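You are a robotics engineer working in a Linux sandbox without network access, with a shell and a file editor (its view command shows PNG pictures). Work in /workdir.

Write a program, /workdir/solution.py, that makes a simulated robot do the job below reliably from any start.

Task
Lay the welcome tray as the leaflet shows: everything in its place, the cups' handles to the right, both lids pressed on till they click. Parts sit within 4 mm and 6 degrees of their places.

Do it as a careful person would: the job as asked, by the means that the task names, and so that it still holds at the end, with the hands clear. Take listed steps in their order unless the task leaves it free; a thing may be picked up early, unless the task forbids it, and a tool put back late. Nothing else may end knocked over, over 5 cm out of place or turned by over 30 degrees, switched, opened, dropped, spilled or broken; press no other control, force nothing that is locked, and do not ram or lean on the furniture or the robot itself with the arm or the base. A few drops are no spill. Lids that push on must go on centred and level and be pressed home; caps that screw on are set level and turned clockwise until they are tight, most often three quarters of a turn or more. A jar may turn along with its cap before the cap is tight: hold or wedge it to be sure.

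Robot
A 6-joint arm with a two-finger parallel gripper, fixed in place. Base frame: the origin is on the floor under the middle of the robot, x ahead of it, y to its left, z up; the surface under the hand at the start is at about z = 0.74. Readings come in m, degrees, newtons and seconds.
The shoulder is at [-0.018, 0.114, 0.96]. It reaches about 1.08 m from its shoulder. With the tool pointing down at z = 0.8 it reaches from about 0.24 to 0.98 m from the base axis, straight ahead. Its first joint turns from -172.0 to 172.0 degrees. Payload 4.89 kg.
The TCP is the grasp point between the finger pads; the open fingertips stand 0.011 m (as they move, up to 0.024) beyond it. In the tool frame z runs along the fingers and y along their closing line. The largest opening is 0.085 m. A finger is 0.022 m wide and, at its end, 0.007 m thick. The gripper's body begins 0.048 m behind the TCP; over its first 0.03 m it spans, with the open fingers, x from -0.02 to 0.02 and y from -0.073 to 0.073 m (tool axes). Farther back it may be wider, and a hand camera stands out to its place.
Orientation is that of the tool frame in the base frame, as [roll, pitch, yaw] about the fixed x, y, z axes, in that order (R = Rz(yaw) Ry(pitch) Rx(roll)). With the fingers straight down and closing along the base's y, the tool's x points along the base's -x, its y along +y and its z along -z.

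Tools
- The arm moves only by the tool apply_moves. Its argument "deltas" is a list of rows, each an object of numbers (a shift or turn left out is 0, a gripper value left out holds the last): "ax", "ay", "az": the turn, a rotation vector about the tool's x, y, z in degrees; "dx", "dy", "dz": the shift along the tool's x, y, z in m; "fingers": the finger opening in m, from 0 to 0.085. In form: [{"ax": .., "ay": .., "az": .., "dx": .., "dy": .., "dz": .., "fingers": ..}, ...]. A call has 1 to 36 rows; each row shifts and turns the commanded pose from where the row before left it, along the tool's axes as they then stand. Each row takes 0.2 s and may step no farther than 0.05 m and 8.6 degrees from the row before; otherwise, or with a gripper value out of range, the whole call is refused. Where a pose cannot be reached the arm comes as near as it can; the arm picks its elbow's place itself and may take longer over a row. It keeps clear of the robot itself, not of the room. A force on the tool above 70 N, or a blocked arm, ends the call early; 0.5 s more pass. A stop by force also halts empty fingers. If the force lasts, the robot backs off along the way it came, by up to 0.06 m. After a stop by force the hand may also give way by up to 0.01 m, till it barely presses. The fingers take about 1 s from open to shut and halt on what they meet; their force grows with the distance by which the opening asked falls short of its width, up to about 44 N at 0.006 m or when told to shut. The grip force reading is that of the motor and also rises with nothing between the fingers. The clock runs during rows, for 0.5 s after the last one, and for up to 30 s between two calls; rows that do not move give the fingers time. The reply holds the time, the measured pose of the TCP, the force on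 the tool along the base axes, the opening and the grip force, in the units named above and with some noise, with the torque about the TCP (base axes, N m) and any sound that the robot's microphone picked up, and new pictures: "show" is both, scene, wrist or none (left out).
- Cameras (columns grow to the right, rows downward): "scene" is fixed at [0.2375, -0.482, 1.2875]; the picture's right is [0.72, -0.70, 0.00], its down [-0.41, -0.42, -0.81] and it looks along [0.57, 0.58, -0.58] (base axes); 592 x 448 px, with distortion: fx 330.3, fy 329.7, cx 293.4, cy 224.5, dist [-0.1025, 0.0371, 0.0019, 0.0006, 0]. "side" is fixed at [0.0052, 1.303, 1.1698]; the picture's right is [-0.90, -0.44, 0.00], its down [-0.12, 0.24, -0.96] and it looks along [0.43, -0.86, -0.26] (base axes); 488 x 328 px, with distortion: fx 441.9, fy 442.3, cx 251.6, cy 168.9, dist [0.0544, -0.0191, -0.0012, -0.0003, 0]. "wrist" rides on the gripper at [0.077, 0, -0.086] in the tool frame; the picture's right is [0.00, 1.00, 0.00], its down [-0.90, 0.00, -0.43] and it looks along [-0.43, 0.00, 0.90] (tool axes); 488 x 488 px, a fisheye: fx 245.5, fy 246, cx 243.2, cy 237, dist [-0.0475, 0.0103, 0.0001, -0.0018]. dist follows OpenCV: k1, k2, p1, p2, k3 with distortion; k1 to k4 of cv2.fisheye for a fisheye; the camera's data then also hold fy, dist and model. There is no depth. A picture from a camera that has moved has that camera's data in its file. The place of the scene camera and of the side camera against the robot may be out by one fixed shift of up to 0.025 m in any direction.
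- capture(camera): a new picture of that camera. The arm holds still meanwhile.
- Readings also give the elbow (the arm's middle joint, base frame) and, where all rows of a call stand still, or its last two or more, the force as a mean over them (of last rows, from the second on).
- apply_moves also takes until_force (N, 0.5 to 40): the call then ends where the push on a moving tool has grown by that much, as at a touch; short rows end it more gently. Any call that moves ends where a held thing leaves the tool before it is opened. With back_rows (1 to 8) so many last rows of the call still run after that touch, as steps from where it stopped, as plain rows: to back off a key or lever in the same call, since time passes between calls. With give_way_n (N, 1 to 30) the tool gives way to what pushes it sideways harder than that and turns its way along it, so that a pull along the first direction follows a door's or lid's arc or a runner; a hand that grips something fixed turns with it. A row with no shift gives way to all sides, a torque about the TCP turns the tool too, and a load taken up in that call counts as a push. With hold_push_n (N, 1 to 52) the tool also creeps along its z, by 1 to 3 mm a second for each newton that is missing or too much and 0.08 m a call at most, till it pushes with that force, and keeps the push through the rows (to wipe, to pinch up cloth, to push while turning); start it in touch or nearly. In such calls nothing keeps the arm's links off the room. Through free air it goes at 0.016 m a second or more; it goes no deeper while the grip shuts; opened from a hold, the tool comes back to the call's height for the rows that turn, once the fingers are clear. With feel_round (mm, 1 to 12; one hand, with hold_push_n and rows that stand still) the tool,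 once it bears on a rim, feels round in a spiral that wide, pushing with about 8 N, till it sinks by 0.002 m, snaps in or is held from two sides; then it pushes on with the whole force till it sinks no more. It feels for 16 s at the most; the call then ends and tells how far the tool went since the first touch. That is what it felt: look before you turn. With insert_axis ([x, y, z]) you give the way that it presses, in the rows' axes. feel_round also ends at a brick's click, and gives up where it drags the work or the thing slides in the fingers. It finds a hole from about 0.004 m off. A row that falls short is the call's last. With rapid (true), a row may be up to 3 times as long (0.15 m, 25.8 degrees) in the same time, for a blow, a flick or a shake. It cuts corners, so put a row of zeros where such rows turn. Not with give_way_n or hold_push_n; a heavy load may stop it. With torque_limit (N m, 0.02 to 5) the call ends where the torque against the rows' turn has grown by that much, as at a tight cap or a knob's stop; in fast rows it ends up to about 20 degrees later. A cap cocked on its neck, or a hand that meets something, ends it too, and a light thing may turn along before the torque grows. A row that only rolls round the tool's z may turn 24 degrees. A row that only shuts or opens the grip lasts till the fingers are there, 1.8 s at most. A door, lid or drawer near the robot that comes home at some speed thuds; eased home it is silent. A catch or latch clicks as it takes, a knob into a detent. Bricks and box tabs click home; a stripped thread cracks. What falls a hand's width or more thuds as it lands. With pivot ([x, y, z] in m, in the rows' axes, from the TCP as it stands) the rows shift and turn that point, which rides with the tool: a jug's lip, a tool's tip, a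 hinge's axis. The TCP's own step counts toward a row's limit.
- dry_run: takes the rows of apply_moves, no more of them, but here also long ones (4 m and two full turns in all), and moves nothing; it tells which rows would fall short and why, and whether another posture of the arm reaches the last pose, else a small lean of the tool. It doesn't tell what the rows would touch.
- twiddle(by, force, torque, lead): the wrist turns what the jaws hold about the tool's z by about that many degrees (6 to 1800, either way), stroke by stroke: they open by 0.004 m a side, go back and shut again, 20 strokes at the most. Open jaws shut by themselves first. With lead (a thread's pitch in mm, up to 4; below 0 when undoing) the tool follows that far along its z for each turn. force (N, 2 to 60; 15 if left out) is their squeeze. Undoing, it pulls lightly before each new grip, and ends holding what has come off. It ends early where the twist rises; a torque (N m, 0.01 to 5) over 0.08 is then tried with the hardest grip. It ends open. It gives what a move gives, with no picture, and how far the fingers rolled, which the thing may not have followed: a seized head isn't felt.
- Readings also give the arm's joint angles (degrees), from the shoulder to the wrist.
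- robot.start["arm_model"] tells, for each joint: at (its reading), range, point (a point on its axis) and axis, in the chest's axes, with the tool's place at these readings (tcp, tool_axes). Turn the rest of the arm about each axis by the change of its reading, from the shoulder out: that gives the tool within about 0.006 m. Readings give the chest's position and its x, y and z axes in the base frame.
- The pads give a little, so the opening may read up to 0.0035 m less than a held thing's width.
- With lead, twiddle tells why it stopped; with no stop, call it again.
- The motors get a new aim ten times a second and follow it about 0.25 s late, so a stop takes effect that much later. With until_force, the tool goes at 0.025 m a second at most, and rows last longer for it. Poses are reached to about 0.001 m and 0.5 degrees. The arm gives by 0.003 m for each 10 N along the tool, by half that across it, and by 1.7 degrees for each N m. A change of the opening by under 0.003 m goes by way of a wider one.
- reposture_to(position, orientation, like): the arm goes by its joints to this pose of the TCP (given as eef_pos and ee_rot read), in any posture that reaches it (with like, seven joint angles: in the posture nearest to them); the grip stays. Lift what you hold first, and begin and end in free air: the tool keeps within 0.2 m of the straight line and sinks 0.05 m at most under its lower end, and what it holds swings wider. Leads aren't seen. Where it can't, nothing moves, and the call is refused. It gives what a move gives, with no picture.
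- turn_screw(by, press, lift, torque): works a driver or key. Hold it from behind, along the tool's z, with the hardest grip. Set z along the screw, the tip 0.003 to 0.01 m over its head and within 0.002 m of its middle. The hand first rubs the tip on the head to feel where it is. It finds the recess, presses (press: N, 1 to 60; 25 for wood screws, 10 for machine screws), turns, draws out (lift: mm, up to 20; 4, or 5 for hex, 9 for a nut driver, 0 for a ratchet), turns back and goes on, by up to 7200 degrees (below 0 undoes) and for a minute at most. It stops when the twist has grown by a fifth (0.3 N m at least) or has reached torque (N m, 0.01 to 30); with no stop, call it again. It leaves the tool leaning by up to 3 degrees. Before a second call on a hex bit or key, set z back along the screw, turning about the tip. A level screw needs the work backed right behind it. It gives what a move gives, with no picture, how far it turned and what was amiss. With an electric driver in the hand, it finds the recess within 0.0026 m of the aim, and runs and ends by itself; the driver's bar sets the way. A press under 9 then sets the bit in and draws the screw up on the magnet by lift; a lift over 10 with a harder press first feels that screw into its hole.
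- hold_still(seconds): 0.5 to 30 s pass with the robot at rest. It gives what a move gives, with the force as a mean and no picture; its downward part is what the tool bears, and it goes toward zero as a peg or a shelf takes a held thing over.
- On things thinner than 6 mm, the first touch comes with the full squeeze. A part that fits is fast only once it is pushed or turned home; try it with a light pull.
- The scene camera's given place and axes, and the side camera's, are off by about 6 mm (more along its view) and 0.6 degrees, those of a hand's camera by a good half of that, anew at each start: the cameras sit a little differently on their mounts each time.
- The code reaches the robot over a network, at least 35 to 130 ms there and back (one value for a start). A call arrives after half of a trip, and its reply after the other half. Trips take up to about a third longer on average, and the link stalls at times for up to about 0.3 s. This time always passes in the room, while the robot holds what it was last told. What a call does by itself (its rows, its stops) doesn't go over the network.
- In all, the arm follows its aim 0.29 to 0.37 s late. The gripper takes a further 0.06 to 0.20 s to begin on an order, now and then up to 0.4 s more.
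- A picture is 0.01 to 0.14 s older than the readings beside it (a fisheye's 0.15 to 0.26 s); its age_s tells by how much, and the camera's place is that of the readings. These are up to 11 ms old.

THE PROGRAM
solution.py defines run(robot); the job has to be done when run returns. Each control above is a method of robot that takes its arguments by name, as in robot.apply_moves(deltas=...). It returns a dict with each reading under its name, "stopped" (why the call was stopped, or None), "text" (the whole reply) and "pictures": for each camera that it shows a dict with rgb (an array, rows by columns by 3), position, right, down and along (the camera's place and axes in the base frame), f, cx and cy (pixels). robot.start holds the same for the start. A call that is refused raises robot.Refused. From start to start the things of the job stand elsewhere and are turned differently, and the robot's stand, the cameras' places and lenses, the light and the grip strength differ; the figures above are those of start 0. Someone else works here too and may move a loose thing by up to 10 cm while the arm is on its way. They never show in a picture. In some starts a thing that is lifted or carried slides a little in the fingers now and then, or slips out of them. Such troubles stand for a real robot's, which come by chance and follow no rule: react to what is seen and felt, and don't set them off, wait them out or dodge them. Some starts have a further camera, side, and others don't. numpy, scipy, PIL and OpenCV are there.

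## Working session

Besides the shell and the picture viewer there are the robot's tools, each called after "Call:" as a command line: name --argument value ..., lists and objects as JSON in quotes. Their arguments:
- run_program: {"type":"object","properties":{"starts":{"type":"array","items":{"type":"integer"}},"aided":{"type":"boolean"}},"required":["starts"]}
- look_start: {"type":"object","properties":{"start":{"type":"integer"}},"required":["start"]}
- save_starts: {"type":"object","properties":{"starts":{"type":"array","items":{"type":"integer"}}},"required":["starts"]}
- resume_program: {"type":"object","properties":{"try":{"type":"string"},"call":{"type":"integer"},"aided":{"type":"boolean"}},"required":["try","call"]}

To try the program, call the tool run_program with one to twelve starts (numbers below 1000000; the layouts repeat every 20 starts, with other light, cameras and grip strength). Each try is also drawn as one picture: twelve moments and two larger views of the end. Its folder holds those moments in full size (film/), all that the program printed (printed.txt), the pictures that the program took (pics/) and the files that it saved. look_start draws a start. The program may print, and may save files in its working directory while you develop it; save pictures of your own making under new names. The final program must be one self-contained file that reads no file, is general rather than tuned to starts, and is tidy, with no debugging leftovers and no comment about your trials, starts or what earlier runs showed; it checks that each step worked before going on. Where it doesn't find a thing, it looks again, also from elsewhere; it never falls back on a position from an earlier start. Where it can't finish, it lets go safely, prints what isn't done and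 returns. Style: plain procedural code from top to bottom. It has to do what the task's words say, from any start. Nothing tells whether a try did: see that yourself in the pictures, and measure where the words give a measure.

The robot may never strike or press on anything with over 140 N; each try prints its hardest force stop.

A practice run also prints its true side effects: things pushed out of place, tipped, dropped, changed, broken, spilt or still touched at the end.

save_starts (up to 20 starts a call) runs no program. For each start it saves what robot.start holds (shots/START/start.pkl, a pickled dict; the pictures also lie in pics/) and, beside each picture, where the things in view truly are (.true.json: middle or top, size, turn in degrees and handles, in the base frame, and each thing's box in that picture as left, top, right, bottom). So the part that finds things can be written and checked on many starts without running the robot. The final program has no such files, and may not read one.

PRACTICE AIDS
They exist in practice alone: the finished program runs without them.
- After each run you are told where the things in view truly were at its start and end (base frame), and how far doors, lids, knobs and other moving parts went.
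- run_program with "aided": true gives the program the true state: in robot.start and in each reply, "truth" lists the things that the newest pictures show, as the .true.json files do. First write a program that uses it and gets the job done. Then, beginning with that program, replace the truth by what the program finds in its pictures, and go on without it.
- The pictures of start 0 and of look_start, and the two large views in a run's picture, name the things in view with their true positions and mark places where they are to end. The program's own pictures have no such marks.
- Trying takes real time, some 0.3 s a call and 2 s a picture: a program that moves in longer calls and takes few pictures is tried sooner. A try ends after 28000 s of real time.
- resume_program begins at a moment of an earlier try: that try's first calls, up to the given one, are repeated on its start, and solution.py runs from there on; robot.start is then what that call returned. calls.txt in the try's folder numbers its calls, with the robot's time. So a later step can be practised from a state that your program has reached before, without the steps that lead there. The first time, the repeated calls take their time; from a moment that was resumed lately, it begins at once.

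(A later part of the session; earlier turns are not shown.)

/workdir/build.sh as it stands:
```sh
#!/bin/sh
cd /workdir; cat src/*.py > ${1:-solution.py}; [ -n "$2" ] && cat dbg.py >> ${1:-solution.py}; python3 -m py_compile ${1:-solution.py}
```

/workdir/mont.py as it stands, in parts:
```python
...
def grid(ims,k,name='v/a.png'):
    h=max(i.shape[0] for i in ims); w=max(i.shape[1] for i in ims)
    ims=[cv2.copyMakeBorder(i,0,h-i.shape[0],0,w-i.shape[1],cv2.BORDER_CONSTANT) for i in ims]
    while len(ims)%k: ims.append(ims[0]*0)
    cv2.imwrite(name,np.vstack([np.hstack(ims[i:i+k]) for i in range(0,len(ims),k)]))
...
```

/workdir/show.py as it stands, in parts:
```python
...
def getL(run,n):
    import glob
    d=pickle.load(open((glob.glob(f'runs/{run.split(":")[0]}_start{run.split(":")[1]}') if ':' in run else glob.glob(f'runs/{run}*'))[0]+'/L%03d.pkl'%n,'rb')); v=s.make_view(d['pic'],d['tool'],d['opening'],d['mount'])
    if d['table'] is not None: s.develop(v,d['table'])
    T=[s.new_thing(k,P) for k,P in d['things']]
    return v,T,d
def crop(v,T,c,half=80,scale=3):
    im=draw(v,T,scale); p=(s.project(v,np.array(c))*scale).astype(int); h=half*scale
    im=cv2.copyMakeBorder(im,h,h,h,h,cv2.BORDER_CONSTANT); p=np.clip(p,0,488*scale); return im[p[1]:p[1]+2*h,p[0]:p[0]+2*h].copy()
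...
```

Call:
run_program --starts '[20,21,22,23,24,25,26,27,28,29,30,31]' --aided false

```text
start 20: the program ran to its end; ended at 1121 s after 415 calls; force stops 0; side effects: none; picture: runs/021_start20/film.png
truly, at the start (base frame, m): walnut tray middle [0.59, 0.099, 0.753], turned -87.0 degrees; tea rack middle [0.873, 0.454, 0.758], turned -145.0 degrees; divider middle [0.519, 0.509, 0.771], turned -90.0 degrees; divider middle [0.519, 0.461, 0.771], turned -90.0 degrees; red tea pack middle [0.514, 0.394, 0.776], turned -165.0 degrees; green tea pack middle [0.63, 0.399, 0.776], turned 171.0 degrees; yellow tea pack middle [0.461, 0.606, 0.776], turned -176.0 degrees; brown coffee canister middle [0.686, -0.396, 0.77], turned 34.0 degrees; white sugar canister middle [0.603, -0.275, 0.77], turned -20.0 degrees; teal cup middle [0.644, -0.196, 0.776], turned 2.0 degrees; wood-handled spoon middle [0.482, -0.248, 0.754], turned -90.0 degrees; teal cup middle [0.721, -0.292, 0.776], turned -87.0 degrees; wood-handled spoon middle [0.482, -0.292, 0.754], turned -90.0 degrees; milk portion middle [0.41, 0.426, 0.754], turned -85.0 degrees; milk portion middle [0.398, 0.319, 0.754], turned 155.0 degrees; milk portion middle [0.389, 0.595, 0.754], turned 52.0 degrees
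truly, at the end (base frame, m): walnut tray middle [0.59, 0.099, 0.753], turned -87.0 degrees; tea rack middle [0.677, 0.192, 0.766], turned -87.0 degrees; divider middle [0.678, 0.167, 0.779], turned -87.0 degrees; divider middle [0.675, 0.217, 0.779], turned -87.0 degrees; red tea pack middle [0.675, 0.242, 0.788], turned -88.0 degrees; green tea pack middle [0.678, 0.192, 0.788], turned -88.0 degrees; yellow tea pack middle [0.678, 0.142, 0.788], turned 92.0 degrees; brown coffee canister middle [0.683, 0.053, 0.778], turned 66.0 degrees; white sugar canister middle [0.688, -0.031, 0.778], turned 28.0 degrees; teal cup middle [0.51, 0.217, 0.784], turned -87.0 degrees; wood-handled spoon middle [0.522, 0.135, 0.766], turned -88.0 degrees; teal cup middle [0.518, 0.042, 0.784], turned -88.0 degrees; wood-handled spoon middle [0.53, -0.044, 0.766], turned -87.0 degrees; milk portion middle [0.605, 0.145, 0.762], turned -112.0 degrees; milk portion middle [0.602, 0.234, 0.762], turned 142.0 degrees; milk portion middle [0.608, 0.055, 0.762], turned -5.0 degrees
lid: the fingers missed it
The tray is laid.

start 21: the simulator could not run this start; take another

start 22: the program ran to its end; ended at 1184 s after 444 calls; force stops 0; side effects: none; picture: runs/021_start22/film.png
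truly, at the start (base frame, m): walnut tray middle [0.65, 0.162, 0.753], turned -93.0 degrees; tea rack middle [0.661, 0.481, 0.758], turned -92.0 degrees; divider middle [0.569, 0.559, 0.771], turned -90.0 degrees; divider middle [0.569, 0.511, 0.771], turned -90.0 degrees; red tea pack middle [0.825, 0.493, 0.776], turned 21.0 degrees; green tea pack middle [0.75, 0.418, 0.776], turned -37.0 degrees; yellow tea pack middle [0.617, 0.639, 0.776], turned -10.0 degrees; brown coffee canister middle [0.448, -0.011, 0.77], turned 94.0 degrees; white sugar canister middle [0.779, -0.271, 0.77], turned 37.0 degrees; teal cup middle [0.67, -0.167, 0.776], turned -99.0 degrees; wood-handled spoon middle [0.532, -0.198, 0.754], turned -90.0 degrees; teal cup middle [0.867, -0.151, 0.776], turned -71.0 degrees; wood-handled spoon middle [0.534, -0.243, 0.754], turned -90.0 degrees; milk portion middle [0.751, 0.527, 0.754], turned 121.0 degrees; milk portion middle [0.502, 0.643, 0.754], turned -7.0 degrees; milk portion middle [0.468, 0.197, 0.754], turned -98.0 degrees
truly, at the end (base frame, m): walnut tray middle [0.65, 0.162, 0.753], turned -93.0 degrees; tea rack middle [0.745, 0.245, 0.766], turned -93.0 degrees; divider middle [0.744, 0.219, 0.779], turned -93.0 degrees; divider middle [0.747, 0.269, 0.779], turned -93.0 degrees; red tea pack middle [0.748, 0.294, 0.788], turned 87.0 degrees; green tea pack middle [0.745, 0.245, 0.788], turned -3.0 degrees; yellow tea pack middle [0.744, 0.195, 0.788], turned -2.0 degrees; brown coffee canister middle [0.736, 0.108, 0.778], turned 106.0 degrees; white sugar canister middle [0.733, 0.021, 0.778], turned 64.0 degrees; teal cup middle [0.582, 0.286, 0.784], turned -94.0 degrees; wood-handled spoon middle [0.587,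 0.204, 0.766], turned -93.0 degrees; teal cup middle [0.574, 0.112, 0.784], turned -89.0 degrees; wood-handled spoon middle [0.577, 0.024, 0.766], turned -93.0 degrees; milk portion middle [0.66, 0.027, 0.762], turned 74.0 degrees; milk portion middle [0.665, 0.116, 0.762], turned -58.0 degrees; milk portion middle [0.674, 0.294, 0.762], turned -101.0 degrees
The tray is laid.

start 23: the simulator could not run this start; take another

start 24: the program ran to its end; ended at 1280 s after 444 calls; force stops 0; side effects: none; picture: runs/021_start24/film.png
truly, at the start (base frame, m): walnut tray middle [0.704, 0.132, 0.753], turned -90.0 degrees; tea rack middle [0.705, 0.446, 0.758], turned -94.0 degrees; divider middle [0.619, 0.559, 0.771], turned -90.0 degrees; divider middle [0.619, 0.511, 0.771], turned -90.0 degrees; red tea pack middle [0.805, 0.625, 0.776], turned -171.0 degrees; green tea pack middle [0.725, 0.582, 0.776], turned -111.0 degrees; yellow tea pack middle [0.895, 0.507, 0.776], turned -178.0 degrees; brown coffee canister middle [0.696, -0.314, 0.77], turned -8.0 degrees; white sugar canister middle [0.706, -0.128, 0.77], turned -86.0 degrees; teal cup middle [0.838, -0.157, 0.776], turned 124.0 degrees; wood-handled spoon middle [0.582, -0.198, 0.754], turned -90.0 degrees; teal cup middle [0.896, -0.266, 0.776], turned 168.0 degrees; wood-handled spoon middle [0.582, -0.242, 0.754], turned -90.0 degrees; milk portion middle [0.484, 0.03, 0.754], turned -141.0 degrees; milk portion middle [0.495, 0.175, 0.754], turned -33.0 degrees; milk portion middle [0.804, 0.446, 0.754], turned 40.0 degrees
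truly, at the end (base frame, m): walnut tray middle [0.704, 0.132, 0.753], turned -90.0 degrees; tea rack middle [0.794, 0.22, 0.766], turned -90.0 degrees; divider middle [0.794, 0.196, 0.779], turned -90.0 degrees; divider middle [0.794, 0.246, 0.779], turned -90.0 degrees; red tea pack middle [0.794, 0.27, 0.788], turned -90.0 degrees; green tea pack middle [0.794, 0.22, 0.788], turned -89.0 degrees; yellow tea pack middle [0.793, 0.17, 0.788], turned -90.0 degrees; brown coffee canister middle [0.795, 0.082, 0.778], turned 22.0 degrees; white sugar canister middle [0.795, -0.003, 0.778], turned -71.0 degrees; teal cup middle [0.628, 0.252, 0.784], turned -88.0 degrees; wood-handled spoon middle [0.638, 0.171, 0.766], turned -90.0 degrees; teal cup middle [0.629, 0.077, 0.784], turned -90.0 degrees; wood-handled spoon middle [0.614, -0.102, 0.744], turned -70.0 degrees; milk portion middle [0.72, 0.267, 0.762], turned -111.0 degrees; milk portion middle [0.72, 0.177, 0.762], turned -33.0 degrees; milk portion middle [0.721, -0.003, 0.762], turned 11.0 degrees
rack: it slipped out of the fingers
spoon: it slipped out of the fingers
Not done: spoon

start 25: the program ran to its end; ended at 1099 s after 394 calls; force stops 0; side effects: none; picture: runs/021_start25/film.png
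truly, at the start (base frame, m): walnut tray middle [0.631, 0.153, 0.753], turned -92.0 degrees; tea rack middle [0.752, 0.484, 0.758], turned -176.0 degrees; divider middle [0.619, 0.559, 0.771], turned -90.0 degrees; divider middle [0.619, 0.511, 0.771], turned -90.0 degrees; red tea pack middle [0.541, 0.566, 0.776], turned 1.0 degrees; green tea pack middle [0.886, 0.573, 0.776], turned 178.0 degrees; yellow tea pack middle [0.583, 0.454, 0.776], turned 151.0 degrees; brown coffee canister middle [0.739, -0.267, 0.77], turned 143.0 degrees; white sugar canister middle [0.545, -0.34, 0.77], turned 157.0 degrees; teal cup middle [0.795, -0.115, 0.776], turned -73.0 degrees; wood-handled spoon middle [0.582, -0.198, 0.754], turned -90.0 degrees; teal cup middle [0.931, -0.227, 0.776], turned -134.0 degrees; wood-handled spoon middle [0.582, -0.242, 0.754], turned -90.0 degrees; milk portion middle [0.851, 0.641, 0.754], turned 83.0 degrees; milk portion middle [0.824, 0.381, 0.754], turned -85.0 degrees; milk portion middle [0.647, 0.389, 0.754], turned 86.0 degrees
truly, at the end (base frame, m): walnut tray middle [0.631, 0.153, 0.753], turned -92.0 degrees; tea rack middle [0.724, 0.239, 0.766], turned -92.0 degrees; divider middle [0.723, 0.214, 0.779], turned -92.0 degrees; divider middle [0.725, 0.264, 0.779], turned -92.0 degrees; red tea pack middle [0.726, 0.29, 0.788], turned 88.0 degrees; green tea pack middle [0.725, 0.239, 0.788], turned -91.0 degrees; yellow tea pack middle [0.722, 0.188, 0.788], turned 178.0 degrees; brown coffee canister middle [0.719, 0.101, 0.778], turned 171.0 degrees; white sugar canister middle [0.717, 0.014, 0.778], turned -175.0 degrees; teal cup middle [0.559, 0.276, 0.784], turned -92.0 degrees; wood-handled spoon middle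 [0.564, 0.195, 0.766], turned -92.0 degrees; teal cup middle [0.554, 0.103, 0.784], turned -92.0 degrees; wood-handled spoon middle [0.56, 0.014, 0.766], turned -92.0 degrees; milk portion middle [0.644, 0.018, 0.762], turned 36.0 degrees; milk portion middle [0.649, 0.197, 0.762], turned -87.0 degrees; milk portion middle [0.652, 0.287, 0.762], turned 69.0 degrees
The tray is laid.

start 26: the program ran to its end; ended at 1117 s after 397 calls; force stops 0; side effects: none; picture: runs/021_start26/film.png
truly, at the start (base frame, m): walnut tray middle [0.579, 0.149, 0.753], turned -91.0 degrees; tea rack middle [0.624, 0.464, 0.758], turned -86.0 degrees; divider middle [0.519, 0.559, 0.771], turned -90.0 degrees; divider middle [0.519, 0.511, 0.771], turned -90.0 degrees; red tea pack middle [0.813, 0.63, 0.776], turned 6.0 degrees; green tea pack middle [0.543, 0.403, 0.776], turned 79.0 degrees; yellow tea pack middle [0.726, 0.562, 0.776], turned -18.0 degrees; brown coffee canister middle [0.755, -0.27, 0.77], turned 141.0 degrees; white sugar canister middle [0.52, -0.355, 0.77], turned -30.0 degrees; teal cup middle [0.745, -0.119, 0.776], turned 174.0 degrees; wood-handled spoon middle [0.482, -0.198, 0.754], turned -90.0 degrees; teal cup middle [0.651, -0.235, 0.776], turned 40.0 degrees; wood-handled spoon middle [0.482, -0.242, 0.754], turned -90.0 degrees; milk portion middle [0.706, 0.647, 0.754], turned -4.0 degrees; milk portion middle [0.465, 0.396, 0.754], turned 129.0 degrees; milk portion middle [0.602, 0.604, 0.754], turned -132.0 degrees
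truly, at the end (base frame, m): walnut tray middle [0.579, 0.149, 0.753], turned -91.0 degrees; tea rack middle [0.671, 0.235, 0.766], turned -91.0 degrees; divider middle [0.671, 0.211, 0.779], turned -91.0 degrees; divider middle [0.672, 0.26, 0.779], turned -90.0 degrees; red tea pack middle [0.673, 0.286, 0.788], turned 89.0 degrees; green tea pack middle [0.672, 0.236, 0.788], turned 179.0 degrees; yellow tea pack middle [0.671, 0.185, 0.788], turned -1.0 degrees; brown coffee canister middle [0.668, 0.097, 0.778], turned 170.0 degrees; white sugar canister middle [0.668, 0.012, 0.778], turned -1.0 degrees; teal cup middle [0.504, 0.097, 0.784], turned -91.0 degrees; wood-handled spoon middle [0.513, 0.19, 0.766], turned -91.0 degrees; teal cup middle [0.506, 0.271, 0.784], turned -87.0 degrees; wood-handled spoon middle [0.511, 0.009, 0.766], turned -91.0 degrees; milk portion middle [0.595, 0.013, 0.762], turned -50.0 degrees; milk portion middle [0.597, 0.284, 0.762], turned 113.0 degrees; milk portion middle [0.595, 0.104, 0.762], turned -178.0 degrees
The tray is laid.

start 27: the program ran to its end; ended at 1074 s after 389 calls; force stops 0; side effects: none; picture: runs/021_start27/film.png
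truly, at the start (base frame, m): walnut tray middle [0.639, 0.199, 0.753], turned -92.0 degrees; tea rack middle [0.671, 0.553, 0.758], turned -92.0 degrees; divider middle [0.569, 0.609, 0.771], turned -90.0 degrees; divider middle [0.569, 0.561, 0.771], turned -90.0 degrees; red tea pack middle [0.829, 0.567, 0.776], turned 130.0 degrees; green tea pack middle [0.827, 0.472, 0.776], turned -3.0 degrees; yellow tea pack middle [0.651, 0.723, 0.776], turned -82.0 degrees; brown coffee canister middle [0.674, -0.237, 0.77], turned -117.0 degrees; white sugar canister middle [0.703, -0.085, 0.77], turned 74.0 degrees; teal cup middle [0.875, -0.091, 0.776], turned 30.0 degrees; wood-handled spoon middle [0.532, -0.148, 0.754], turned -90.0 degrees; teal cup middle [0.813, -0.212, 0.776], turned -116.0 degrees; wood-handled spoon middle [0.532, -0.192, 0.754], turned -90.0 degrees; milk portion middle [0.48, 0.64, 0.754], turned -168.0 degrees; milk portion middle [0.481, 0.573, 0.754], turned 17.0 degrees; milk portion middle [0.458, 0.24, 0.754], turned 60.0 degrees
truly, at the end (base frame, m): walnut tray middle [0.639, 0.199, 0.753], turned -92.0 degrees; tea rack middle [0.732, 0.283, 0.766], turned -92.0 degrees; divider middle [0.732, 0.259, 0.779], turned -92.0 degrees; divider middle [0.734, 0.308, 0.779], turned -92.0 degrees; red tea pack middle [0.736, 0.332, 0.788], turned 178.0 degrees; green tea pack middle [0.732, 0.282, 0.788], turned 88.0 degrees; yellow tea pack middle [0.731, 0.233, 0.788], turned -2.0 degrees; brown coffee canister middle [0.728, 0.147, 0.778], turned -89.0 degrees; white sugar canister middle [0.726, 0.061, 0.778], turned 87.0 degrees; teal cup middle [0.563, 0.148, 0.784], turned -91.0 degrees; wood-handled spoon middle [0.575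, 0.24, 0.766], turned -92.0 degrees; teal cup middle [0.568, 0.323, 0.784], turned -93.0 degrees; wood-handled spoon middle [0.569, 0.061, 0.766], turned -92.0 degrees; milk portion middle [0.655, 0.153, 0.762], turned 145.0 degrees; milk portion middle [0.658, 0.242, 0.762], turned -16.0 degrees; milk portion middle [0.661, 0.334, 0.762], turned 59.0 degrees
The tray is laid.

start 28: the program ran to its end; ended at 1100 s after 402 calls; force stops 0; side effects: none; picture: runs/021_start28/film.png
truly, at the start (base frame, m): walnut tray middle [0.524, 0.1, 0.753], turned -90.0 degrees; tea rack middle [0.591, 0.37, 0.758], turned -174.0 degrees; divider middle [0.469, 0.509, 0.771], turned -90.0 degrees; divider middle [0.469, 0.461, 0.771], turned -90.0 degrees; red tea pack middle [0.697, 0.45, 0.776], turned 112.0 degrees; green tea pack middle [0.468, 0.343, 0.776], turned -2.0 degrees; yellow tea pack middle [0.788, 0.528, 0.776], turned 141.0 degrees; brown coffee canister middle [0.595, -0.321, 0.77], turned 47.0 degrees; white sugar canister middle [0.555, -0.162, 0.77], turned -90.0 degrees; teal cup middle [0.638, -0.163, 0.776], turned -69.0 degrees; wood-handled spoon middle [0.447, -0.248, 0.754], turned -93.0 degrees; teal cup middle [0.808, -0.256, 0.776], turned -39.0 degrees; wood-handled spoon middle [0.432, -0.292, 0.754], turned -90.0 degrees; milk portion middle [0.47, 0.419, 0.754], turned -13.0 degrees; milk portion middle [0.322, 0.297, 0.754], turned 54.0 degrees; milk portion middle [0.384, 0.394, 0.754], turned -129.0 degrees
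truly, at the end (base frame, m): walnut tray middle [0.524, 0.1, 0.753], turned -90.0 degrees; tea rack middle [0.614, 0.188, 0.766], turned -90.0 degrees; divider middle [0.613, 0.163, 0.779], turned -90.0 degrees; divider middle [0.613, 0.212, 0.779], turned -90.0 degrees; red tea pack middle [0.614, 0.237, 0.788], turned -180.0 degrees; green tea pack middle [0.614, 0.187, 0.788], turned 90.0 degrees; yellow tea pack middle [0.614, 0.138, 0.788], turned 180.0 degrees; brown coffee canister middle [0.614, 0.05, 0.778], turned 77.0 degrees; white sugar canister middle [0.614, -0.035, 0.778], turned -74.0 degrees; teal cup middle [0.45, 0.221, 0.784], turned -91.0 degrees; wood-handled spoon middle [0.457, 0.14, 0.766], turned -89.0 degrees; teal cup middle [0.449, 0.046, 0.784], turned -91.0 degrees; wood-handled spoon middle [0.458, -0.04, 0.766], turned -90.0 degrees; milk portion middle [0.54, 0.055, 0.762], turned -117.0 degrees; milk portion middle [0.54, 0.235, 0.762], turned 39.0 degrees; milk portion middle [0.542, 0.144, 0.762], turned -160.0 degrees
coffee canister: something has shifted
The tray is laid.

start 29: the program ran to its end; ended at 3614 s after 1367 calls; force stops 0; side effects: none; picture: runs/021_start29/film.png
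truly, at the start (base frame, m): walnut tray middle [0.678, 0.0, 0.753], turned 179.0 degrees; tea rack middle [0.709, 0.389, 0.758], turned -98.0 degrees; divider middle [0.619, 0.459, 0.771], turned -90.0 degrees; divider middle [0.619, 0.411, 0.771], turned -90.0 degrees; red tea pack middle [0.967, 0.309, 0.776], turned -52.0 degrees; green tea pack middle [0.83, 0.349, 0.776], turned 163.0 degrees; yellow tea pack middle [0.756, 0.241, 0.776], turned 125.0 degrees; brown coffee canister middle [0.721, -0.204, 0.77], turned 64.0 degrees; white sugar canister middle [0.636, -0.42, 0.77], turned -31.0 degrees; teal cup middle [0.821, -0.228, 0.776], turned -155.0 degrees; wood-handled spoon middle [0.582, -0.298, 0.754], turned -90.0 degrees; teal cup middle [0.801, -0.379, 0.776], turned -11.0 degrees; wood-handled spoon middle [0.582, -0.342, 0.754], turned -90.0 degrees; milk portion middle [0.516, 0.516, 0.754], turned -173.0 degrees; milk portion middle [0.653, 0.221, 0.754], turned -9.0 degrees; milk portion middle [0.701, 0.56, 0.754], turned 29.0 degrees
truly, at the end (base frame, m): walnut tray middle [0.678, 0.0, 0.753], turned 179.0 degrees; tea rack middle [0.712, -0.091, 0.773], turned 180.0 degrees; divider middle [0.71, -0.3, 0.767], turned -135.0 degrees; divider middle [0.557, 0.22, 0.767], turned -90.0 degrees; red tea pack middle [0.816, -0.093, 0.784], turned -89.0 degrees; green tea pack middle [0.83, 0.349, 0.776], turned 163.0 degrees; yellow tea pack middle [0.756, 0.241, 0.776], turned 125.0 degrees; brown coffee canister middle [0.721, -0.204, 0.77], turned 64.0 degrees; white sugar canister middle [0.636, -0.42, 0.77], turned -31.0 degrees; teal cup middle [0.821, -0.228, 0.776], turned -155.0 degrees; wood-handled spoon middle [0.582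, -0.298, 0.754], turned -90.0 degrees; teal cup middle [0.801, -0.379, 0.776], turned -11.0 degrees; wood-handled spoon middle [0.582, -0.342, 0.754], turned -90.0 degrees; milk portion middle [0.516, 0.516, 0.754], turned -173.0 degrees; milk portion middle [0.653, 0.221, 0.754], turned -9.0 degrees; milk portion middle [0.701, 0.56, 0.754], turned 29.0 degrees
rack: it slipped out of the fingers
divider: it did not go in
divider: it did not go in
divider: it did not go in
divider: it did not go in
divider: it did not go in
divider: it did not go in
divider: it did not go in
divider: it slipped out of the fingers
divider: it did not go in
divider: it did not go in
divider: it did not go in
divider: it did not go in
divider: it did not go in
divider: it did not go in
divider: it did not go in
divider: it did not go in
divider: it did not go in
divider: it did not go in
divider: it slipped out of the fingers
divider: it did not go in
Giving up: it takes too long
Not done: divider, divider, red pack, green pack, yellow pack, coffee canister, sugar cani

start 30: the simulator could not run this start; take another

start 31: the simulator could not run this start; take another
```

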